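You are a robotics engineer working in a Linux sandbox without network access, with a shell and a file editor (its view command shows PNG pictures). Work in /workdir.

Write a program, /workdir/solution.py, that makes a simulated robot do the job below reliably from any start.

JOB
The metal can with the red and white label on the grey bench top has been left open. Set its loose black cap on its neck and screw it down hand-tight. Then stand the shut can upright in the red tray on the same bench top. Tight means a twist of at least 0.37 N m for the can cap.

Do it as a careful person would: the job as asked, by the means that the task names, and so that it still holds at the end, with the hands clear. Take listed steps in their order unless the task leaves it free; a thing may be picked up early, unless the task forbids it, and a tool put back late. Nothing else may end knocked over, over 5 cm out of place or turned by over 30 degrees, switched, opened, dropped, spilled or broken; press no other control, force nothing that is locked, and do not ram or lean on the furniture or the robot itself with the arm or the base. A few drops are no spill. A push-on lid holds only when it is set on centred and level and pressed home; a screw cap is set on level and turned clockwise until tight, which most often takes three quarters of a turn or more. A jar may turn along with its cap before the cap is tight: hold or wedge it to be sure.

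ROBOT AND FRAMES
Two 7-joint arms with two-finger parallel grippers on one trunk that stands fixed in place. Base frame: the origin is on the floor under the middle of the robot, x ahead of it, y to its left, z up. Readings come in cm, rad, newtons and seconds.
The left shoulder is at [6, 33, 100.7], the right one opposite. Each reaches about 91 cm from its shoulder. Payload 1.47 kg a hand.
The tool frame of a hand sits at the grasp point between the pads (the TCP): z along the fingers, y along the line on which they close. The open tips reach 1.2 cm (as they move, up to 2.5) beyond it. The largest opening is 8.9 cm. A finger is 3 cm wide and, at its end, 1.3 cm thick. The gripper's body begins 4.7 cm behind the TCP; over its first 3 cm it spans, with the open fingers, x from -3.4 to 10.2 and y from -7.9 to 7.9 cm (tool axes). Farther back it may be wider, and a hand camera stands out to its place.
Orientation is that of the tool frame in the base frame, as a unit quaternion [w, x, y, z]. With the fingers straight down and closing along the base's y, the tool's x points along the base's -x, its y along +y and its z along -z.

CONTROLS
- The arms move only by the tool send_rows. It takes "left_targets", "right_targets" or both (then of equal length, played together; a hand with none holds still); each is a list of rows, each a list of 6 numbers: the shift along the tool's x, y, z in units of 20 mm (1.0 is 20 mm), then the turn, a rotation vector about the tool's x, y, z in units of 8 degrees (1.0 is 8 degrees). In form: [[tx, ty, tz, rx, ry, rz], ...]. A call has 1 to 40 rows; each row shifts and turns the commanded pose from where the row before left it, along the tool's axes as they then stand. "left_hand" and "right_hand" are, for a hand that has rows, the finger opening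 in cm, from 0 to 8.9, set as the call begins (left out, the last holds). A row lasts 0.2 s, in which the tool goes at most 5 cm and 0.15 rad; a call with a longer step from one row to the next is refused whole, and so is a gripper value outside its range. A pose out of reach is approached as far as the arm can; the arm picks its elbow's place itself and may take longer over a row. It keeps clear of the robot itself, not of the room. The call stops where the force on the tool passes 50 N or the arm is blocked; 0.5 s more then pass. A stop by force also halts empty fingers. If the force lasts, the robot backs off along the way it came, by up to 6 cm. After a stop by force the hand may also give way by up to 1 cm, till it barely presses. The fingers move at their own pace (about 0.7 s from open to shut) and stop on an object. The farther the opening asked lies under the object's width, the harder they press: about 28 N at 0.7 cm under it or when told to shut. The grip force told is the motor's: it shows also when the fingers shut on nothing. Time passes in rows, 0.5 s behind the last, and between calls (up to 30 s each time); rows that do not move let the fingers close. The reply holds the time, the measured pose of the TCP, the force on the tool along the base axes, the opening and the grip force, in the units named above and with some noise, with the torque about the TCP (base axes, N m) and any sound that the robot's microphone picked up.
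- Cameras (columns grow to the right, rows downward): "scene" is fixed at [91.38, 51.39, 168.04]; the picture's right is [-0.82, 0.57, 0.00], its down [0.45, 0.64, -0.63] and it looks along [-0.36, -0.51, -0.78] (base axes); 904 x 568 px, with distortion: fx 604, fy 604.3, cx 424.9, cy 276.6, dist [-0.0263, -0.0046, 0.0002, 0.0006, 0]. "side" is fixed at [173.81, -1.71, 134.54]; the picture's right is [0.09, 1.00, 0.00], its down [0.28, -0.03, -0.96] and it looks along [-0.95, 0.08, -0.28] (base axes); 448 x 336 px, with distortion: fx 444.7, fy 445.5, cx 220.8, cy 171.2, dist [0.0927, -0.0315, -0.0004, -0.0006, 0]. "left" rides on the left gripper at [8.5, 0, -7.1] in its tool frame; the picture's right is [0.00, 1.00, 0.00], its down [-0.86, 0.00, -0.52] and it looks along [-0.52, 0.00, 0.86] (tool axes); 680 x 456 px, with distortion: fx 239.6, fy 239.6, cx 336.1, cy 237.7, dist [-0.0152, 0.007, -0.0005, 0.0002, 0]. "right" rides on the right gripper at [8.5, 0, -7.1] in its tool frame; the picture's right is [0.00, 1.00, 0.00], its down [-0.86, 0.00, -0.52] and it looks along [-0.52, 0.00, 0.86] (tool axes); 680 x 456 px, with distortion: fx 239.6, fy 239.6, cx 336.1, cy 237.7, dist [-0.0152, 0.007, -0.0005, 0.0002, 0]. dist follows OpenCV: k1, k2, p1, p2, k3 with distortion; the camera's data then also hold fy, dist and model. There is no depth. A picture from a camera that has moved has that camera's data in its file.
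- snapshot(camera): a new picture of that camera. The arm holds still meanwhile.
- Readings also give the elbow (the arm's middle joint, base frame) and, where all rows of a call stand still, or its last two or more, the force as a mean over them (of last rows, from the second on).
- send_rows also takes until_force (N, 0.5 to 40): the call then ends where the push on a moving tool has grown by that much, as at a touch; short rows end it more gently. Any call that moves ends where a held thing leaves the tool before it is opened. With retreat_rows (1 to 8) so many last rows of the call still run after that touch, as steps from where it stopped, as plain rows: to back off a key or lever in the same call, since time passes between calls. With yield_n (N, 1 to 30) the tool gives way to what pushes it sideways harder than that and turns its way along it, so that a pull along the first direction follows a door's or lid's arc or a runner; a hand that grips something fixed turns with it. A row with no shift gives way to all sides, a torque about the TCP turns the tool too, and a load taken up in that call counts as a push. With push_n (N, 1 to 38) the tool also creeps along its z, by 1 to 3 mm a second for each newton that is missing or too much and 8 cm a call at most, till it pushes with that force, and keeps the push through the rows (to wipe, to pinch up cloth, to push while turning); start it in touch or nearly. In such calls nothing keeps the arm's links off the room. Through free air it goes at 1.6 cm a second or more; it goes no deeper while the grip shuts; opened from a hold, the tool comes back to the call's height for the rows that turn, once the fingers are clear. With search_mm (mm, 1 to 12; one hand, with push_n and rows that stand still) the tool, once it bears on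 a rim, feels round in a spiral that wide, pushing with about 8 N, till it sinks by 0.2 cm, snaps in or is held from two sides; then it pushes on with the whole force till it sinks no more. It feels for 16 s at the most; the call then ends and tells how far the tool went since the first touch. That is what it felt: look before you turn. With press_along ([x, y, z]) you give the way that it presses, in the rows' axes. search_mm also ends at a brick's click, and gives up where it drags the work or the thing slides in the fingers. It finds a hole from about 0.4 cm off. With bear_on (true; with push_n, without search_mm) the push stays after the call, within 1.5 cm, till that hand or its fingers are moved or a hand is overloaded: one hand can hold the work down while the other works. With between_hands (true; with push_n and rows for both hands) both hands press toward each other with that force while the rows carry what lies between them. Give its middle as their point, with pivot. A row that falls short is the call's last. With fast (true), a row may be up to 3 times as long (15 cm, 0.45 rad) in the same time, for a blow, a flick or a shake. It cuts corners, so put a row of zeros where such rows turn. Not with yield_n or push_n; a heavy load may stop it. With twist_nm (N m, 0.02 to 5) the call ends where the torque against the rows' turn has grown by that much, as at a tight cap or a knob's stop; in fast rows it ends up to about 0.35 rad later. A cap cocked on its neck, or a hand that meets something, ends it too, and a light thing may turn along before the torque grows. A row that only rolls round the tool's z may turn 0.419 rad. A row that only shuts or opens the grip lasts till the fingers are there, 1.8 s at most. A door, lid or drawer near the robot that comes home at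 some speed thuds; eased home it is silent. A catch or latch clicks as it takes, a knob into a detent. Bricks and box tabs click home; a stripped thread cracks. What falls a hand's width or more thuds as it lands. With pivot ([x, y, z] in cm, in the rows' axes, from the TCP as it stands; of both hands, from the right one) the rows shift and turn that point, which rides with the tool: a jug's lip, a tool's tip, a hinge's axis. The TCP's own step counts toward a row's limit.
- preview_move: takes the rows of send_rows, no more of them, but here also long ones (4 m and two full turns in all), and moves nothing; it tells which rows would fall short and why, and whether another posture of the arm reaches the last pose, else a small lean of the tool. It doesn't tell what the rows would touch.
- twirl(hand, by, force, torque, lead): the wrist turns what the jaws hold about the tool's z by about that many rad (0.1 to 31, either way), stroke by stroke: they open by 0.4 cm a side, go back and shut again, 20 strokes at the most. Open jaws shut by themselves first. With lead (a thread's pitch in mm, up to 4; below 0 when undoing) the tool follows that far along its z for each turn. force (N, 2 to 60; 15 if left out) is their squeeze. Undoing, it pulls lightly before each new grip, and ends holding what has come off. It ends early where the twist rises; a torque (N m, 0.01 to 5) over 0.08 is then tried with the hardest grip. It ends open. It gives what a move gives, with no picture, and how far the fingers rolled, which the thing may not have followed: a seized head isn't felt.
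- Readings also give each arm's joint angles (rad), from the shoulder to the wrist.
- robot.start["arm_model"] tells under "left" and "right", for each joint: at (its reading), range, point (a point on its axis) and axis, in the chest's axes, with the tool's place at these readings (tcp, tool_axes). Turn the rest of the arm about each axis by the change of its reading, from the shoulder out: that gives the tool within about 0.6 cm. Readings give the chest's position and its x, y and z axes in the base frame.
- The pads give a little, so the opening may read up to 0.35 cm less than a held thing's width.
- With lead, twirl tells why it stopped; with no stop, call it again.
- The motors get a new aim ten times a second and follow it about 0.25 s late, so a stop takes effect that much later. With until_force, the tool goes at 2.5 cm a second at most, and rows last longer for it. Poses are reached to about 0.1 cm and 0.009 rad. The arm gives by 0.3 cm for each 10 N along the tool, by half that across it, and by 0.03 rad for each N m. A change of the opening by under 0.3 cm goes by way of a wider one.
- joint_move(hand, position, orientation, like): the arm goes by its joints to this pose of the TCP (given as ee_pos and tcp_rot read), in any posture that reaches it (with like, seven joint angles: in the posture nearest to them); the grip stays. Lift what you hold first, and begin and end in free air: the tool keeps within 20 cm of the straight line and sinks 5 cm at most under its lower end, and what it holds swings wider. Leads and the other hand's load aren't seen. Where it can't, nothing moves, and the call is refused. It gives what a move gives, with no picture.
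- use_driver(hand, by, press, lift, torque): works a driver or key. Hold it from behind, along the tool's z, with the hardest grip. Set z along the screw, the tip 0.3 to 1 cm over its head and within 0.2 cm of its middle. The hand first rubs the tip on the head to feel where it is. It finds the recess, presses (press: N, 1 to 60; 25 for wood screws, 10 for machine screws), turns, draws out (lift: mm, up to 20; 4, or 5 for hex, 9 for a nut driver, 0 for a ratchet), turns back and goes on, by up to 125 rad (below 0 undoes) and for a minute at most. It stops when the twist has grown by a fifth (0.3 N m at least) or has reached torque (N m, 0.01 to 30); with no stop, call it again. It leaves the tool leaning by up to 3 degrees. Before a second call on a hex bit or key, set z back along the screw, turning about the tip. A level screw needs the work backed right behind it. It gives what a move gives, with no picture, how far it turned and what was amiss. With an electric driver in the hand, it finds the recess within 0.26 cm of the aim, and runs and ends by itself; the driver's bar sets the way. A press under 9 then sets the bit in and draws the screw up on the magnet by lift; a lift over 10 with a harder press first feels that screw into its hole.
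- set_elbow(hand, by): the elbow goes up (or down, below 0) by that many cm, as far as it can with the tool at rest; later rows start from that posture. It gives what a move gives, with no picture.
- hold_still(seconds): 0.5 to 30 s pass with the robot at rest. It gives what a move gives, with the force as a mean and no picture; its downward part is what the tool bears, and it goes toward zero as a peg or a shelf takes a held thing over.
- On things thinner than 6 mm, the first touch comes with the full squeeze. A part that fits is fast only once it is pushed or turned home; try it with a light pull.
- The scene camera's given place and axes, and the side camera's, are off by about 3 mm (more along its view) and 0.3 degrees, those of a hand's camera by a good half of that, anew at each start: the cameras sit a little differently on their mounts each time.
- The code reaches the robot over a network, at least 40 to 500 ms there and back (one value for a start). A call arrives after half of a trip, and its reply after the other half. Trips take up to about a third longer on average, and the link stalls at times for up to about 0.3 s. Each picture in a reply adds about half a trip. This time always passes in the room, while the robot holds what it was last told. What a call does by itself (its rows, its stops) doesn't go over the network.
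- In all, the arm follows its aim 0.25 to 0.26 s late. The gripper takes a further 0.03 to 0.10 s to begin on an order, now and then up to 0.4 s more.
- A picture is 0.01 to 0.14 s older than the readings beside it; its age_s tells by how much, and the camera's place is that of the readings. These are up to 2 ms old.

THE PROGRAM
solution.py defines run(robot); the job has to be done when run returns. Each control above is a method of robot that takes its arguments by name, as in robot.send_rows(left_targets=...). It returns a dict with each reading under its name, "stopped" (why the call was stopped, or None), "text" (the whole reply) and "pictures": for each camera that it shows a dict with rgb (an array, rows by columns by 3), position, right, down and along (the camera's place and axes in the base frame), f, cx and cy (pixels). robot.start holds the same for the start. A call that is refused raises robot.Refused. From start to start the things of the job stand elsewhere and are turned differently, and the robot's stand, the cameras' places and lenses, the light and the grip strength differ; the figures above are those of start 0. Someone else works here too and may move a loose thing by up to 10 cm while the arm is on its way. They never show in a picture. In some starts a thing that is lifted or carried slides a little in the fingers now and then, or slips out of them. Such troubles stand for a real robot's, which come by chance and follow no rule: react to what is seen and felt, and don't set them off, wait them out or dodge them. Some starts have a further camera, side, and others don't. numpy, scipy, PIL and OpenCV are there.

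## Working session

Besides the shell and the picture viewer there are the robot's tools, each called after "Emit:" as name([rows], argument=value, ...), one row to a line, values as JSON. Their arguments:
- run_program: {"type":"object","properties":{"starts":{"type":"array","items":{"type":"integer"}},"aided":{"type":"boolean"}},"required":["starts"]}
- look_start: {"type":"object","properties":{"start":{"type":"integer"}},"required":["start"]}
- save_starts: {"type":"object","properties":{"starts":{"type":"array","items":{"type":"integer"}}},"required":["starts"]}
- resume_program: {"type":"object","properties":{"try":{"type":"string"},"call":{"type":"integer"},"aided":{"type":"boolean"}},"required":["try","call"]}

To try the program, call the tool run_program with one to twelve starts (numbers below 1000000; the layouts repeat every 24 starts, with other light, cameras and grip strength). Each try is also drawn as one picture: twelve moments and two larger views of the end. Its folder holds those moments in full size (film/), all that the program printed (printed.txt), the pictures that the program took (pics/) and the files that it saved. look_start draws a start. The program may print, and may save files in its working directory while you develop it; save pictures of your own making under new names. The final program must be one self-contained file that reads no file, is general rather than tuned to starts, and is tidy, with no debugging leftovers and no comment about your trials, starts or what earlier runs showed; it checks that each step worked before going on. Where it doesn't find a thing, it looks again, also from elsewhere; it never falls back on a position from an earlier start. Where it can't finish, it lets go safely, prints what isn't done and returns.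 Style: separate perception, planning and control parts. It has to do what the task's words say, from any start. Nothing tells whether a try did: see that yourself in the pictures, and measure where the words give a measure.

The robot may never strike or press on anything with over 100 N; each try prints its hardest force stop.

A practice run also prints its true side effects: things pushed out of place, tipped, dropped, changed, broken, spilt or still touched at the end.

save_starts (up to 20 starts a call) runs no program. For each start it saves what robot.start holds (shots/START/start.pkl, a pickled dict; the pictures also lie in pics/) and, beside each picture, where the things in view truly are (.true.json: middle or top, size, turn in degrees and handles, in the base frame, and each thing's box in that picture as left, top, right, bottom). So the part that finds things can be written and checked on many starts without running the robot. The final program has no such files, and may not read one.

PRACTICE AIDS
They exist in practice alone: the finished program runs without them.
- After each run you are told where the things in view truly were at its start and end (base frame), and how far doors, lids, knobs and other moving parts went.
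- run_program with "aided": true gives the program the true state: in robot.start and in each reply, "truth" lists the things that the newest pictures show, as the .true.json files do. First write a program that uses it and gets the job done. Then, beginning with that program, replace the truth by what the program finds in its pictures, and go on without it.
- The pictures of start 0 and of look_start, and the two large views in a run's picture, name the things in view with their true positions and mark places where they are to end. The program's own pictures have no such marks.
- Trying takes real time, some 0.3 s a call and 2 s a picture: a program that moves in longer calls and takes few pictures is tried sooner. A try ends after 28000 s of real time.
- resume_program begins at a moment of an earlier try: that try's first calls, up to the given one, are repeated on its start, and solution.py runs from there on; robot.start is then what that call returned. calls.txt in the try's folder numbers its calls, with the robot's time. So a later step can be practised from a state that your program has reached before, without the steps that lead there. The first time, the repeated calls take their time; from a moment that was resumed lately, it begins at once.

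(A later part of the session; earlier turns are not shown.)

```bash
cd /workdir/dev; cat p2_find.py
```

```text
def ring(centre, radius, height):
    return centre + radius * unit(np.arange(0, 360, 10.0)) + height * UP


def silhouette(view, corners, count=60, **looks):
    """The outline of the convex body that these points span."""
    pixels = view.project(corners)
    order = cv2.convexHull(pixels.astype(np.float32), returnPoints=False).ravel()
    order = np.append(order, order[0])
    way = np.append(0, np.cumsum(np.linalg.norm(np.diff(pixels[order], axis=0), axis=1)))
    stops = (np.arange(count) + 0.5) / count * way[-1]
    points = np.stack([np.interp(stops, way, corners[order, i]) for i in range(3)], -1)
    side = np.clip(np.searchsorted(way, stops), 1, len(order) - 1)
    along = corners[order[side]] - corners[order[side - 1]]
    along /= np.linalg.norm(along, axis=1, keepdims=True) + 1e-9
    return Outline(points, along, points - corners.mean(0), **looks)


def fit_body(views, outlines_at, guess, spread, reaches=(3, 2, 2)):
    """Fits a body's place; outlines_at(place, view) gives its outlines. Returns place, support."""
    place = np.asarray(guess, float)
    for reach in reaches:
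        drawn = {view: outlines_at(place, view) for view in views}

        def shifted(values, view):
            return [replace(o, points=o.points + (values - place)) for o in drawn[view]]

        place, support = fit_outlines(views, shifted, place, spread, (reach,))
    return place, support


def camera_mount(picture, hand_position, hand_rotation):
    """A hand camera's place and axes in the tool frame, set right by where it sees the open fingers."""
    finger_edges = [((0.99, 4.5, 1.11), (-1.21, 4.5, 1.11), (0, 0, 1)),
                    ((-1.53, 4.5, 0.64), (-1.55, 4.5, -1.86), (-1, 0, 0)),
                    ((1.39, 5.28, 0.94), (1.39, 5.28, -0.26), (0, 1, 0)),
                    ((1.39, 4.85, 1.15), (1.39, 5.2, 1.15), (0, 0, 1)),
                    ((1.39, 5.37, -0.86), (1.39, 5.38, -2.56), (0, 1, 0))]
    view = View(picture)
    view.position = (view.position - hand_position) @ hand_rotation
    view.axes = view.axes @ hand_rotation

    def fingers(offset, _):
        return [segment(a * side - offset, b * side - offset, outward * side, least_step=0.05)
                for side in np.array([[1, 1, 1], [1, -1, 1]]) for a, b, outward in finger_edges]

    offset, support = fit_outlines([view], fingers, np.zeros(3), [0.3] * 3, (12, 6, 3, 3))
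    return view.position + offset * (support.mean() > 0.7), view.axes


class Map:
    """A level grid onto which pictures are drawn as if seen from straight above."""

    def __init__(self, step, near=None, radius=5.0):
        area = BENCH_AREA if near is None else [(c - radius, c + radius) for c in near[:2]]
        self.step = step
        self.x, self.y = np.meshgrid(*[np.arange(*span, step) for span in area], indexing="ij")

    def draw(self, view, image, height):
        """The image as it falls on the plane at that height, and where the view covers it."""
        pixels = view.project(np.stack([self.x, self.y, np.full_like(self.x, height)], -1))
        return view.sample(image, pixels), view.shows(pixels)

    def kernel_axes(self, radius):
        cells = int(radius / self.step) + 1
        return np.mgrid[-cells:cells + 1, -cells:cells + 1] * self.step

    def peaks(self, score, count, height):
        tops = np.flatnonzero((score == ndimage.maximum_filter(score, int(2 / self.step) + 1))
                              & (score > 0))
        tops = tops[np.argsort(-score.flat[tops])[:count]]
        return [np.array([self.x.flat[i], self.y.flat[i], height]) for i in tops]


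def dark_discs(view, radius, height, near, count=6):
    """Likely middles of a level disc of that radius and height that is darker than its border."""
    grid = Map(0.12, near)
    shade, shown = grid.draw(view, view.shade, height)
    slope_x, slope_y = np.gradient(shade, grid.step)
    weight = shown / (np.hypot(slope_x, slope_y) + 0.3).astype(np.float32)
    x, y = grid.kernel_axes(radius + 0.5)
    distance = np.hypot(x, y) + 1e-9
    border = np.exp(-((distance - radius + 0.05) / 0.1) ** 2)
    border /= border.sum() * distance
    match = cv2.filter2D(slope_x * weight, -1, border * x) + cv2.filter2D(slope_y * weight, -1, border * y)
    return grid.peaks(match, count, height)


def turned_body(foot, profile):
    return np.vstack([ring(foot, radius, height) for radius, height in profile])


def laid_body(place, heading, radius, profile):
    """A round thing of that radius that lies on its side, its foot over place and its top toward heading."""
    turn = Rotation.from_euler("ZY", [heading, 90], degrees=True)
    return place + radius * UP + turn.apply(turned_body(np.zeros(3), profile))


def covered(view, corners, points):
    """Which of the points lie, in the picture, within the outline of a convex body."""
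    hull = cv2.convexHull(view.project(corners).astype(np.float32))
    return np.array([cv2.pointPolygonTest(hull, tuple(pixel), True) > -1 for pixel in view.project(points)])


def near_side(view, centre, spread=50):
    return heading_of(view.position - centre) + np.linspace(-spread, spread, 21)


def can_body_outline(foot, view, top):
    """The outline of the can's body, as far as its top, given by a profile, doesn't hide it."""
    body = silhouette(view, turned_body(foot, BODY_PROFILE), contrast=0, least_step=0.015)
    free = ~covered(view, turned_body(foot, top), body.points)
    return replace(body, points=body.points[free], along=body.along[free], outward=body.outward[free])


def cap_outlines(foot, view):
    return [silhouette(view, turned_body(foot, CAP_PROFILE), least_step=0.06)]


def open_can_outlines(foot, view):
    top, all_round = foot + CAN_HEIGHT * UP, np.arange(0, 360, 6.0)
    return [arc(top, MOUTH_RADIUS, all_round, least_step=0.03),
            arc(top, NECK_RADIUS + 0.04, all_round, contrast=-1),
            can_body_outline(foot, view, NECK_PROFILE)]


def open_can_side_outlines(foot, view):
    neck = silhouette(view, turned_body(foot, NECK_PROFILE), 40, contrast=0)
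    upper = neck.points[:, 2] > foot[2] + NECK_PROFILE[0][1] + 0.05
    return [replace(neck, points=neck.points[upper], along=neck.along[upper], outward=neck.outward[upper]),
            can_body_outline(foot, view, NECK_PROFILE)]


def shut_can_outlines(foot, view):
    return [silhouette(view, turned_body(foot, SHUT_TOP_PROFILE), least_step=0.04),
            can_body_outline(foot, view, SHUT_TOP_PROFILE)]


def brightness(view, points):
    return float(np.median(view.sample(view.grey, view.project(points)[None])))


def wall_brightness(view, foot, radius, height):
    return brightness(view, foot + radius * unit(near_side(view, foot)) + height * UP)


def neck_brightness(view, foot):
    """How bright the can is where the cap goes, relative to its shoulder; None from straight above."""
    if apart(view.position, foot) < 0.4 * (view.position[2] - foot[2] - CAN_HEIGHT):
        return None
    return wall_brightness(view, foot, 1.95, 16.1) / wall_brightness(view, foot, 3.0, 13.4)


def has_dark_mouth(view, foot):
    middle, rim = (brightness(view, ring(foot, radius, CAN_HEIGHT)) for radius in (0.7, 1.72))
    return middle < 0.8 * rim


def looks_black(view, foot):
    inside = min(wall_brightness(view, foot, CAP_RADIUS, 0.7), brightness(view, ring(foot, 1, CAP_HEIGHT)))
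    return inside < 0.6 * brightness(view, ring(foot, CAP_RADIUS + 2.5, 0))


def looks_upturned(view, foot):
    """Tells if a slanted view shows the cap's dark inner wall where its flat top should be."""
    top, near = foot + CAP_HEIGHT * UP, unit(near_side(view, foot, 40))
    return brightness(view, top - 1.2 * near) < 0.75 * brightness(view, top + 0.7 * near)


def looks_open(view, foot):
    return has_dark_mouth(view, foot) and (neck_brightness(view, foot) or 1) > 0.4


def looks_shut(view, foot):
    neck = neck_brightness(view, foot)
    return not has_dark_mouth(view, foot) if neck is None else neck < 0.45


@dataclass
class Looks:
    """How a thing is recognised: by a dark disc near its top, its outlines and its shades."""
    disc_radius: float
    disc_height: float
    outlines: object
    shades: object
    least_support: float


LOOSE_CAP = Looks(CAP_RADIUS, 1.0, cap_outlines, looks_black, 0.65)
OPEN_CAN = Looks(MOUTH_RADIUS, CAN_HEIGHT, open_can_outlines, looks_open, 0.5)
SHUT_CAN = Looks(CAP_RADIUS + 0.1, 16.2, shut_can_outlines, looks_shut, 0.55)


def sighting(view, looks, guess, height_spread):
    """The place close to the guess at which one view shows the thing, with its support; or None."""
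    top = guess + looks.disc_height * UP
    if not view.shows(view.project(top)):
        return None
    reach = max(4, round(0.6 * view.focal[0] / np.linalg.norm(top - view.position)))
    foot, support = fit_body([view], looks.outlines, guess, [1, 1, height_spread], (reach, 3, 2))
    if support.mean() > looks.least_support and looks.shades(view, foot):
        return foot, support.mean()
    return None


def find_thing(views, looks, floor, near=None, height_spread=0.01):
    """The middle of the thing's foot, which stands at the height floor, or None.

    Where there is more than one view, what one of them suggests has to show in another as well.
    """
    def sightings(pairs):
        return [(view, *seen) for view, guess in pairs
                if (seen := sighting(view, looks, guess, height_spread))]

    def guesses(view):
        discs = dark_discs(view, looks.disc_radius, floor + looks.disc_height, near)
        return [np.append(place[:2], floor) for place in discs + ([] if near is None else [near])]

    clues = sightings((view, guess) for view in views for guess in guesses(view))
    groups = [[(own, foot, support)] + sightings((view, foot) for view in views if view is not own)
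              for own, foot, support in clues]
    groups = [group for group in groups if len(group) >= min(2, len(views))]
    best = max(groups, key=lambda group: sum(support for _, _, support in group), default=None)
    return best and np.append(np.mean([foot[:2] for _, foot, _ in best], axis=0), floor)


def find_cap_on_rim(views, bench):
    """The place of a cap that stands on its rim and the heading of its axis, or None."""
    def looks(heading):
        corners = laid_body(-CAP_HEIGHT / 2 * unit(heading), heading, CAP_RADIUS, CAP_PROFILE)
        return Looks(1.5, CAP_RADIUS, lambda foot, view: [silhouette(view, foot + corners, least_step=0.06)],
                     looks_black, 0.7)

    def support(place, heading):
        return sum(seen[1] for view in views if (seen := sighting(view, looks(heading), place, 0.01)))

    found = [(find_thing(views, looks(heading), bench), heading) for heading in range(0, 180, 15)]
    return max((pair for pair in found if pair[0] is not None), key=lambda pair: support(*pair), default=None)


def lying_can_outlines(values, view):
    """The outlines of a shut can on its side; values are the place under its foot and its heading."""
    top, body = (laid_body(values[:3], values[3], CAN_RADIUS, profile)
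                 for profile in (SHUT_TOP_PROFILE, BODY_PROFILE))
    return [silhouette(view, top, 30, least_step=0.05), silhouette(view, body, contrast=0, least_step=0.03)]


def fit_lying_can(views, foot, heading, reach):
    """The place and the heading of a lying can near the given ones, and each view's support for them."""
    values, support = fit_outlines(views, lying_can_outlines, [*foot, heading], [1, 1, 0.01, 8],
                                   (reach, reach / 2, 3, 2))
    return values[:3], values[3], support.mean(1)


def find_lying_can(views, bench):
    """The place and the heading of a shut can that lies on its side, or None; its dark cap is the clue."""
    def on_edges(view, foot, heading):
        return find_edge_points(view, lying_can_outlines(np.append(foot, heading), view)[1], 3)[2].mean()

    fits = []
    for view in views:
        for cap in dark_discs(view, 1.5, bench + CAN_RADIUS, None, count=10):
            guesses = [(cap - CAN_RADIUS * UP - 16.2 * unit(heading), heading) for heading in range(0, 360, 10)]
            foot, heading, support = fit_lying_can([view], *max(guesses, key=lambda g: on_edges(view, *g)), 8)
            if support[0] > 0.45:
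                fits.append(fit_lying_can(views, foot, heading, 5))
    foot, heading, support = max(fits, key=lambda fit: fit[2].sum(), default=(None, None, np.zeros(3)))
    return (foot, heading) if np.sort(support)[-3] > 0.5 else None


def refine_can_from_side(view, guess, shut):
    """The can's place as seen from beside it, or None if it isn't near the guess."""
    foot, support = fit_body([view], shut_can_outlines if shut else open_can_side_outlines, guess,
                             [0.3, 0.3, 0.05], (8, 5, 3, 2))
    return np.append(foot[:2], guess[2]) if support.mean() > 0.6 else None


def cap_foot_height(view, expected):
    """The height of the foot of a cap between upright fingers, told by its far top edge, or None."""
    radius, height = CAP_PROFILE[-1]
    far_side = heading_of(expected - view.position) + np.arange(-48, 49, 4.0)

    def outlines(rise, _):
        return [arc(expected + (height + rise[0]) * UP, radius, far_side, least_step=0.04)]

    rise, support = fit_outlines([view], outlines, [0.0], [1.0], (24, 12, 6, 3))
    return expected[2] + rise[0] if support.min() > 0.6 else None


def shut_can_hangs_low(view, expected):
    """Tells, by the size of its cap, if the can in the hand is lower than its expected place."""
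    def top_outline(foot, _):
        return shut_can_outlines(foot, view)[:1]

    fits = [fit_body([view], top_outline, expected - sink * UP, [0.5] * 3, (20, 10, 5, 3))
            for sink in np.arange(0.0, 8.0, 1.5)]
    foot, support = max(fits, key=lambda fit: fit[1].mean())
    return support.mean() < 0.45 or foot[2] < expected[2] - 1.5


@dataclass
class Tray:
    centre: np.ndarray   # the middle of its foot
    heading: float       # of its long side

    @property
    def floor_centre(self):
        return self.centre + TRAY_FLOOR * UP

    def contains(self, place):
        offset = np.array([unit(self.heading), unit(self.heading + 90)]) @ (place - self.centre)
        return bool((np.abs(offset) < np.subtract(TRAY_FOOT_HALF, 1.0)).all())

    def corners(self):
        along, across = unit(self.heading), unit(self.heading + 90)
        corners = []
        for (length, width), height in ((TRAY_FOOT_HALF, 0.0), (TRAY_HALF, TRAY_HEIGHT)):
            corners += [self.centre + i * (length - a) * along + j * (width - b) * across + height * UP
                        for i in (-1, 1) for j in (-1, 1) for a, b in ((0, 0.7), (0.7, 0))]
        return np.array(corners)


def red_patches(views, bench):
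    """The trays that would cover the most red, one for each quarter of the headings."""
    grid = Map(0.5)
    red = seen = 0.0
    for view in views:
        redness, shown = grid.draw(view, view.redness, bench + TRAY_HEIGHT)
        red, seen = red + shown * np.clip((redness - 0.3) / 0.25, 0, 1), seen + shown
    red = (red / np.maximum(seen, 1)).astype(np.float32)
    x, y = grid.kernel_axes(18)

    def match(heading):
        c, s, _ = unit(heading)
        beyond = np.maximum(np.abs(c * x + s * y) - TRAY_HALF[0], np.abs(c * y - s * x) - TRAY_HALF[1])
        inside, around = beyond < 0, (beyond >= 0) & (beyond < 2)
        return cv2.filter2D(red, -1, inside / inside.sum() - 0.3 * around / around.sum(),
                            borderType=cv2.BORDER_CONSTANT)

    for first in range(0, 180, 45):
        scores = {heading: match(heading) for heading in range(first, first + 45, 5)}
        heading = max(scores, key=lambda key: scores[key].max())
        if scores[heading].max() > 0.3:
            yield Tray(grid.peaks(scores[heading], 1, bench)[0], heading)


def find_tray(views, bench, height_spread=0.05):
    def outlines(values, view):
        corners = Tray(values[:3], values[3]).corners()
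        return [silhouette(view, corners, 100, contrast=-1, image="redness", least_step=0.08)]

    fits = [fit_outlines(views, outlines, [*guess.centre, guess.heading], [2, 2, height_spread, 10],
                         (20, 12, 6, 4), tolerance=2.0) for guess in red_patches(views, bench)]
    values, support = max(fits, key=lambda fit: fit[1].sum(), default=(None, np.zeros(1)))
    return Tray(values[:3], values[3]) if support.max() > 0.6 else None


def tray_has_moved(view, tray):
    """Tells if a close view, which may show just a part of the tray, contradicts its place."""
    def sides(values, _):
        outlines = []
        for turn in range(4):
            outward, along = unit(values[3] + 90 * turn), unit(values[3] + 90 * turn + 90)
            camera_offset = (view.position - tray.centre) @ unit(tray.heading + 90 * turn)
            faces_camera = camera_offset > TRAY_HALF[turn % 2] + 2
            half, height = (TRAY_FOOT_HALF, 0.0) if faces_camera else (TRAY_HALF, TRAY_HEIGHT)
            middle = values[:3] + half[turn % 2] * outward + height * UP
            reach = (half[1 - turn % 2] - 1) * along
            outlines.append(segment(middle - reach, middle + reach, outward, 25,
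                                    contrast=-1, image="redness", least_step=0.08))
        return outlines

    expected = np.array([*tray.centre, tray.heading])
    in_view = np.mean([view.shows(view.project(side.points), 20) for side in sides(expected, view)])
    if in_view < 0.4:
        return False
    values, support = fit_outlines([view], sides, expected, [2, 2, 0.05, 5], (20, 12, 6, 4), tolerance=2.0)
    return support.mean() < 0.25 * in_view or apart(values, tray.centre) > 2.0


def find_front_edge(views, bench):
    """The x of the bench's near edge: the one line across that all views put in the same place."""
    grid = Map(0.25)
    votes = 0.0
    for view in views:
        colour, shown = grid.draw(view, np.log(view.rgb + np.float32(25)), bench)
        colour = cv2.GaussianBlur(colour, (0, 0), 1.0)
        colour = np.dstack([colour.mean(2), 3 * (colour[..., 1] - colour[..., 0])])
        step = np.gradient(colour, axis=0) * (shown & (np.abs(grid.y) < 45))[..., None]
        count = (step[..., 0] != 0).sum(1)
        strength = np.linalg.norm(np.clip(step, -0.02, 0.02).sum(1), axis=1) / np.maximum(count, 120)
        votes = votes + np.log(ndimage.maximum_filter1d(strength, 5) + 0.002)
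    return float(grid.x[ndimage.gaussian_filter1d(votes, 1.5).argmax(), 0])


def find_bench_height(views):
    """The bench's height, from two views of the tray and of the open can, or None."""
    tray = find_tray(views, USUAL_BENCH_HEIGHT, height_spread=5.0)
    can = tray and find_thing(views, OPEN_CAN, tray.centre[2])
    if can is None:
        return None
    foot, support = fit_body(views, open_can_outlines, can, [1, 1, 1], (8, 5, 3, 2))
    return foot[2] if np.sort(support.mean(1))[-2] > OPEN_CAN.least_support else None


@dataclass
class Scene:
    """What is on the bench. Places are those of the things' feet."""
    bench: float
    edge: float
    tray: Tray
    can: np.ndarray
    cap: np.ndarray = None   # None once it is on the can
    cap_axis: float = None   # its heading, if the cap stands on its rim


def read_scene(views, bench, edge, last_resort):
    """What the views show, or None if the tray, the can or its cap is missing.

    As a last resort, a cap that lies flat nowhere is looked for on its rim.
    """
    tray = find_tray(views, bench)
    if tray is None:
        return None

    def locate(looks):
        place = find_thing(views, looks, bench)
        if place is not None and tray.contains(place):
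            return find_thing(views, looks, bench + TRAY_FLOOR, near=place)
        return place

    can = locate(OPEN_CAN)
    if can is None:
        can = locate(SHUT_CAN)
        return None if can is None else Scene(bench, edge, tray, can)
    cap = locate(LOOSE_CAP)
    if cap is not None:
        return Scene(bench, edge, tray, can, cap)
    on_rim = find_cap_on_rim(views, bench) if last_resort else None
    return on_rim and Scene(bench, edge, tray, can, *on_rim)
```

```bash
cd /workdir/dev; cat p3_plan.py
```

```text
# ------------------------------------------------------------------------------------- planning

def hand_rotation(heading, lean, tilt=0.0):
    """Fingers down (lean 0) to level (lean 90) toward heading, with the camera on the outer side.

    tilt turns the hand sideways, about the level line with that heading.
    """
    return Rotation.from_euler("ZXY", [heading, tilt, -lean], degrees=True).as_matrix() * [1, -1, -1]


@dataclass
class Pose:
    position: np.ndarray
    heading: float
    lean: float = 0.0
    tilt: float = 0.0

    @property
    def angles(self):
        return np.array([self.heading, self.lean, self.tilt])

    @property
    def rotation(self):
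        return hand_rotation(*self.angles)

    def shifted(self, back=0.0, up=0.0):
        return replace(self, position=self.position - back * self.rotation[:, 2] + up * UP)

    def at_height(self, height):
        return self.shifted(up=height - self.position[2])


class Reach:
    """How far one arm can stretch, from the lengths of its links."""

    def __init__(self, start, side):
        model = start["arm_model"][side]
        points, tcp = np.array(model["point"]), np.array(model["tcp"])
        fingers = np.array(model["tool_axes"])[2]
        self.shoulder = points[0] @ np.array(start["chest axes"]) + start["chest position"]
        self.length = np.linalg.norm(points[3] - points[1]) + np.linalg.norm(points[5] - points[3])
        self.hand_length = (tcp - points[5]) @ fingers
        self.wrist_offset = np.linalg.norm(np.cross(tcp - points[5], fingers))

    def heading_to(self, place):
        return heading_of(place - self.shoulder)

    def unwound(self, heading, place):
        """The same heading, told within half a turn of the arm's own toward that place."""
        forward = self.heading_to(place)
        return forward + (heading - forward + 180) % 360 - 180

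    def spare(self, position, fingers=-UP):
        """The stretch that is left with the TCP there and the fingers in that direction."""
        back = self.shoulder - position + self.hand_length * fingers
        across = np.linalg.norm(np.cross(back, fingers)) - self.wrist_offset
        return self.length - np.hypot(back @ fingers, across)


@dataclass
class Block:
    """An obstacle that rises from the bench; its plan is a rectangle, grown by a radius."""
    centre: np.ndarray
    height: float
    radius: float = 0.0
    half: tuple = (0.0, 0.0)
    heading: float = 0.0

    def distance(self, points):
        offset = points - self.centre
        plan = np.abs(offset @ np.array([unit(self.heading), unit(self.heading + 90)]).T) - self.half
        beside = np.linalg.norm(np.maximum(plan, 0), axis=-1) + np.minimum(plan.max(-1), 0)
        return np.maximum(beside - self.radius, offset[..., 2] - self.height)


def can_blocks(can):
    return [Block(can, 13.0, CAN_RADIUS), Block(can, 14.5, 3.1), Block(can, SHUT_HEIGHT, COLLAR_RADIUS)]


def cap_blocks(cap):
    return [] if cap is None else [Block(cap, CAP_HEIGHT, CAP_RADIUS)]


def tray_blocks(tray):
    return [Block(tray.centre, TRAY_HEIGHT, half=TRAY_HALF, heading=tray.heading)]


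def wall_blocks(tray):
    return [Block(tray.centre + (TRAY_HALF[turn % 2] - 0.5) * unit(tray.heading + 90 * turn), TRAY_HEIGHT,
                  half=(0.5, TRAY_HALF[1 - turn % 2]), heading=tray.heading + 90 * turn)
            for turn in range(4)]


def holding_hand_blocks(can, heading):
    return [Block(can - back * unit(heading), height, half=half, heading=heading)
            for back, height, half in ((0.0, 9.0, (1.6, 5.6)), (5.5, 10.0, (3.0, 7.9)),
                                       (17.0, 18.0, (12.5, 5.3)))]


def hand_points(opening):
    """Points that fill the gripper, in the tool frame."""
    inner, knuckle = opening / 2, min(7.9, opening / 2 + 4.1)
    boxes = [((-1.6, 1.6), (inner, inner + 1.3), (-3.0, 1.5)),   # finger
             ((-1.6, 1.6), (inner, knuckle), (-8.0, -3.0)),      # its linkage
             ((-3.7, 3.7), (0.0, 5.3), (-15.0, -4.7)),           # body
             ((-6.0, -3.7), (0.0, 2.2), (-12.5, -7.9)),          # box on the body
             ((3.7, 10.2), (0.0, 2.3), (-12.0, -4.7)),           # camera
             ((-4.5, 4.5), (0.0, 5.0), (-28.0, -15.0))]          # wrist
    half = np.vstack([np.stack(np.meshgrid(*[np.linspace(a, b, int((b - a) / 2.5) + 2) for a, b in box]),
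                               -1).reshape(-1, 3) for box in boxes])
    return np.vstack([half, half * [1, -1, 1]])


HAND_POINTS = {opening: hand_points(opening) for opening in (OPEN, HALF_OPEN)}


def gap(points, blocks):
    return min((float(block.distance(points).min()) for block in blocks), default=np.inf)


def hand_gap(positions, rotation, opening, blocks):
    return gap(np.array(positions)[:, None] + HAND_POINTS[opening] @ rotation.T, blocks)


@dataclass
class Grasp:
    side: str
    heading: float
    lean: float
    height: float        # of the TCP over the thing's foot
    short: float = 0.0   # by how much the TCP stays short of the thing's axis
    room: float = 0.0    # between the hand and what stands nearby

    @property
    def rotation(self):
        return hand_rotation(self.heading, self.lean)

    def pose(self, foot, back=0.0, up=0.0):
        position = foot + self.height * UP - self.short * unit(self.heading)
        return Pose(position, self.heading, self.lean).shifted(back, up)

    def position(self, foot, back=0.0, up=0.0):
        return self.pose(foot, back, up).position


def pinch(side, heading, lean, lowest):
    """A grasp from above in which the fingers' lowest corners come down to that height."""
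    sine, cosine = np.sin(np.radians(lean)), np.cos(np.radians(lean))
    return Grasp(side, heading, lean, lowest + TIP_REACH * cosine + PAD_HALF_WIDTH * sine, 0.9 * sine)


def best_of(scored, least_room):
    """The grasp with the highest score among those that leave that much room, or None."""
    roomy = [(grasp.room + score, grasp) for score, grasp in scored if grasp.room > least_room]
    return max(roomy, key=lambda pair: pair[0])[1] if roomy else None


class Planner:
    """Chooses grasps, places and ways."""

    LEAST_ROOM, AMPLE_ROOM, LEAST_SPARE = 1.2, 3.5, 1.0
    HOLD_HEIGHT, HOLD_LEAN, CAN_APPROACH = 7.0, 83.0, 10.0
    CARRY_HEIGHT, CARRY_HEIGHT_IN_TRAY, CARRY_LEANS = 10.2, 11.0, (55, 60, 65, 70, 75, 80)
    TRAY_LIFT, BESIDE_TRAY = TRAY_HEIGHT + 3.5, 22.0
    CAP_CARRY_HEIGHT, CAP_HOVER_HEIGHT = 22.3, 20.8   # of the TCP over the bench

    def __init__(self, start):
        self.reach = {side: Reach(start, side) for side in ("left", "right")}
        self.awkward_grasps = []   # of the can: those that the arm has turned out not to get to

    def is_awkward(self, grasp):
        return any(other.side == grasp.side
                   and abs(other.heading - grasp.heading) + abs(other.lean - grasp.lean) < 8
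                   for other in self.awkward_grasps)

    def carry_grasp(self, scene, goal):
        """A grasp of the can's body with which a hand can take it to goal, or None."""
        into_tray, lift = scene.tray.contains(goal), self.carry_height(scene, goal)
        height = self.CARRY_HEIGHT_IN_TRAY if scene.tray.contains(scene.can) else self.CARRY_HEIGHT
        blocks, scored = tray_blocks(scene.tray) + cap_blocks(scene.cap), []
        for side, reach in self.reach.items():
            farther = max(scene.can, goal, key=lambda place: apart(place, reach.shoulder))
            for lean in self.CARRY_LEANS[:2] if into_tray else self.CARRY_LEANS:
                for turn in range(-50, 51, 10):
                    grasp = Grasp(side, reach.heading_to(farther) + turn, lean, height, 0.6)
                    spare = min(reach.spare(grasp.position(place, up=up), grasp.rotation[:, 2])
                                for place in (scene.can, goal) for up in (0, lift))
                    if spare < self.LEAST_SPARE or self.is_awkward(grasp):
                        continue
                    way = [grasp.position(place, share * self.CAN_APPROACH) for share in (0.0, 0.5, 1.0)
                           for place in ([scene.can] if into_tray else [scene.can, goal])]
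                    if not into_tray:
                        way += [grasp.position(place, up=lift) for place in np.linspace(scene.can, goal, 6)]
                    grasp.room = min(hand_gap(way, grasp.rotation, OPEN, blocks), self.LEAST_ROOM + 1)
                    across = abs(farther[1] - reach.shoulder[1])
                    scored.append((0.2 * min(spare, 6) - 0.02 * (abs(turn) + across) - 0.03 * lean, grasp))
        return best_of(scored, 0.4)

    def hold_grasp(self, scene, can, cap):
        """The left hand's grasp of the can's body from the side, or None."""
        blocks = tray_blocks(scene.tray) + cap_blocks(cap)
        reach, scored = self.reach["left"], []
        for heading in range(-45, 1, 5):
            grasp = Grasp("left", heading, self.HOLD_LEAN, self.HOLD_HEIGHT)
            way = [grasp.position(can, share * self.CAN_APPROACH) for share in (0.0, 0.5, 1.0)]
            wrist = grasp.position(can, reach.hand_length)
            if (reach.spare(way[0], grasp.rotation[:, 2]) > self.LEAST_SPARE and wrist[0] < scene.edge - 8
                    and not self.is_awkward(grasp)):
                grasp.room = min(hand_gap(way, grasp.rotation, OPEN, blocks), self.AMPLE_ROOM)
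                scored.append((-0.02 * abs(heading + 25), grasp))
        return best_of(scored, self.LEAST_ROOM)

    def raised(self, side, pose, height):
        """The pose lifted to that height, and drawn toward the shoulder as far as the reach asks."""
        reach, pose = self.reach[side], pose.at_height(height)
        while reach.spare(pose.position, pose.rotation[:, 2]) < self.LEAST_SPARE:
            pose = replace(pose, position=pose.position - 0.25 * unit(reach.heading_to(pose.position)))
        return pose

    def overhead(self, place):
        """The nearest to straight above a place that the upright right hand gets, higher than the can."""
        return self.raised("right", Pose(place, 0.0), place[2] + self.CAP_CARRY_HEIGHT).position

    def upright_cap_grasp(self, cap, blocks, least_room=LEAST_ROOM):
        """The right hand's grasp of the cap from straight above, or None."""
        reach, scored = self.reach["right"], []
        if reach.spare(cap + 6 * UP) < self.LEAST_SPARE:
            return None
        for turn in range(-135, 136, 15):
            grasp = pinch("right", reach.heading_to(cap) + turn, 0, 0.1)
            way = np.linspace(grasp.position(cap), self.overhead(cap), 3)
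            grasp.room = min(hand_gap(way, grasp.rotation, HALF_OPEN, blocks), self.AMPLE_ROOM)
            scored.append((-0.003 * abs(turn), grasp))
        return best_of(scored, least_room)

    def shifting_cap_grasp(self, scene, goal):
        """A grasp, leaning if need be, with which a hand can take the cap to goal, or None."""
        blocks, scored = tray_blocks(scene.tray) + can_blocks(scene.can), []
        for side, reach in self.reach.items():
            for lean in (0, 15, 25, 35, 45):
                for turn in range(-135, 136, 15) if lean == 0 else range(-60, 61, 15):
                    grasp = pinch(side, reach.heading_to(scene.cap) + turn, lean, 0.15)
                    way = [*np.linspace(grasp.position(scene.cap), grasp.position(goal), 4),
                           grasp.position(scene.cap, 6), grasp.position(goal, 6)]
                    if min(reach.spare(p + 2 * UP, grasp.rotation[:, 2]) for p in way) > self.LEAST_SPARE:
                        grasp.room = min(hand_gap(way, grasp.rotation, HALF_OPEN, blocks), self.AMPLE_ROOM)
                        scored.append((-0.003 * abs(turn) - 0.03 * lean, grasp))
        return best_of(scored, 0.7 * self.LEAST_ROOM)

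    def toppling_way(self, scene):
        """How a hand is held to push the cap off its rim, and from which place it starts; or None."""
        starts = [scene.cap + 4.5 * unit(scene.cap_axis + turn) for turn in (0, 180)]
        ways = [(self.shifting_cap_grasp(replace(scene, cap=start), scene.cap), start) for start in starts]
        return min((way for way in ways if way[0]), key=lambda way: way[1][0], default=None)

    def work_room(self, scene, can, cap):
        """The least room that the hands have if the can is shut at this place; None if it can't be."""
        if self.reach["right"].spare(can + self.CAP_HOVER_HEIGHT * UP) < self.LEAST_SPARE:
            return None
        if cap is not None and apart(can, cap) < 10:
            return None
        hold = self.hold_grasp(scene, can, cap)
        if hold is None or cap is None:
            return hold and hold.room
        blocks = tray_blocks(scene.tray) + can_blocks(can) + holding_hand_blocks(can, hold.heading)
        pick = self.upright_cap_grasp(cap, blocks)
        return pick and min(pick.room, hold.room)

    def forgives_error(self, scene, place, cap):
        """Tells if the can may be shut even if it is set down a little off that place."""
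        return all(self.work_room(scene, place + 0.4 * unit(heading), cap) for heading in (0, 90, 180, 270))

    def work_place(self, scene, cap):
        """The best place for shutting the can with the cap lying there, or None."""
        scored = []
        for depth, y in product(np.arange(CAN_RADIUS + 1, CAN_RADIUS + 8), np.arange(-30.0, 10.0)):
            place = np.array([scene.edge + depth, y, scene.bench])
            spare = self.reach["right"].spare(place + self.CAP_HOVER_HEIGHT * UP)
            if spare > self.LEAST_SPARE and gap(place, tray_blocks(scene.tray)) > CAN_RADIUS + 3:
                way = apart(scene.can, place) + apart(place, scene.tray.centre)
                scored.append((0.6 * min(depth, 8.0) + 0.5 * min(spare, 2.0) - 0.04 * way, place))
        best, best_score = None, -np.inf
        for score, place in sorted(scored, key=lambda pair: -pair[0]):
            if score + self.AMPLE_ROOM <= best_score:
                break
            room = self.work_room(scene, place, cap) or 0.0
            if (room > self.LEAST_ROOM + 0.5 and score + room > best_score
                    and self.forgives_error(scene, place, cap)):
                best, best_score = place, score + room
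        return best

    def parking_places(self, scene, work_place):
        """Places for the cap beside the work place, the nearest to the cap first."""
        places = [np.array([scene.edge + depth, work_place[1] - aside, scene.bench])
                  for depth in (6.0, 8.0, 10.0) for aside in (16.0, 19.0, 22.0)]
        places = [place for place in places if self.reach["right"].spare(place + 6 * UP) > 2.0
                  and self.forgives_error(scene, work_place, place)]
        return sorted(places, key=lambda place: apart(place, scene.cap) - 1.5 * place[0])

    def cap_shift(self, scene, parking_places):
        """A grasp of the cap and the first parking place to which it can be taken, or None."""
        return next(((grasp, place) for place in parking_places
                     if (grasp := self.shifting_cap_grasp(scene, place))), None)

    def free_place_for_can(self, scene, parking_places):
        """The nearest place for the can that lets the cap get to a parking place, or None."""
        places = [scene.can + distance * unit(heading)
                  for distance in (4, 8, 12, 16, 22) for heading in range(0, 360, 20)]
        return next((place for place in places
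                     if scene.edge + CAN_RADIUS + 1.5 < place[0] < max(scene.can[0], scene.edge + 20)
                     and gap(place, tray_blocks(scene.tray)) > CAN_RADIUS + 2 and apart(place, scene.cap) > 12
                     and self.cap_shift(replace(scene, can=place), parking_places[:3])
                     and self.carry_grasp(scene, place)), None)

    def carry_height(self, scene, goal):
        """How high the can has to be lifted to go straight to goal."""
        way = np.linspace(scene.can, goal, 30)

        def crosses(blocks):
            return gap(way, blocks) < min(CAN_RADIUS + 1.0, gap(scene.can, blocks) - 0.3)

        if crosses(wall_blocks(scene.tray)):
            return self.TRAY_LIFT
        return CLEARANCE + CAP_HEIGHT * crosses(cap_blocks(scene.cap))

    def next_place_for_shut_can(self, scene):
        """The tray if the can stands beside it, else a place beside it, or None."""
        tray = scene.tray
        if apart(scene.can, tray.centre) < self.BESIDE_TRAY and self.carry_grasp(scene, tray.floor_centre):
            return tray.floor_centre
        places = [tray.centre + distance * unit(heading)
                  for distance in np.arange(14.0, self.BESIDE_TRAY - 1) for heading in range(100, 300, 10)]
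        places = [place for place in places if place[0] > scene.edge + CAN_RADIUS + 2
                  and gap(place, tray_blocks(tray)) > CAN_RADIUS + 3]
        places.sort(key=lambda place: apart(place, tray.centre) + 0.2 * apart(place, scene.can)
                    - 0.5 * min(place[0] - scene.edge, 15) + self.carry_height(scene, place))
        return next((place for place in places if self.carry_grasp(scene, place)
                     and self.carry_grasp(replace(scene, can=place), tray.floor_centre)), None)

    def tray_grasp(self, scene, home):
        """A grasp of a wall with which a hand can draw the tray home, and where it leads; or None."""
        tray, scored = scene.tray, []
        blocks, turn = wall_blocks(tray) + can_blocks(scene.can), tray_turn(tray, home)
        for wall, (side, reach) in product(wall_blocks(tray), self.reach.items()):
            for share, lean in product((-1, 0, 1), (0, 15, 30)):
                spot = wall.centre + share * (wall.half[1] - 4.5) * unit(wall.heading + 90)
                goal = home.centre + Rotation.from_euler("z", turn, degrees=True).apply(spot - tray.centre)
                askew = (wall.heading - reach.heading_to(spot)) % 180 - 90
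                grasp = Grasp(side, reach.heading_to(spot) + askew, lean, TRAY_HEIGHT - 0.3)
                way = [grasp.position(spot, back) for back in (0, 4, 8, 12)]
                spare = min(reach.spare(place + up * UP, grasp.rotation[:, 2])
                            for place in (way[0], grasp.position(goal)) for up in (0, 8))
                if spare > self.LEAST_SPARE + 1:
                    grasp.room = min(hand_gap(way, grasp.rotation, HALF_OPEN, blocks), 2.0)
                    score = grasp.room + 0.1 * min(spare, 10) - 0.02 * (abs(askew) + lean + spot[0])
                    end = replace(grasp, heading=grasp.heading + turn).pose(goal)
                    if grasp.room > 0.8:
                        scored.append((score, (grasp, spot, end)))
        return max(scored, key=lambda pair: pair[0])[1] if scored else None


def tray_turn(tray, home):
    """By how much the tray has to turn to stand as it did at home."""
    return (home.heading - tray.heading + 90) % 180 - 90
```

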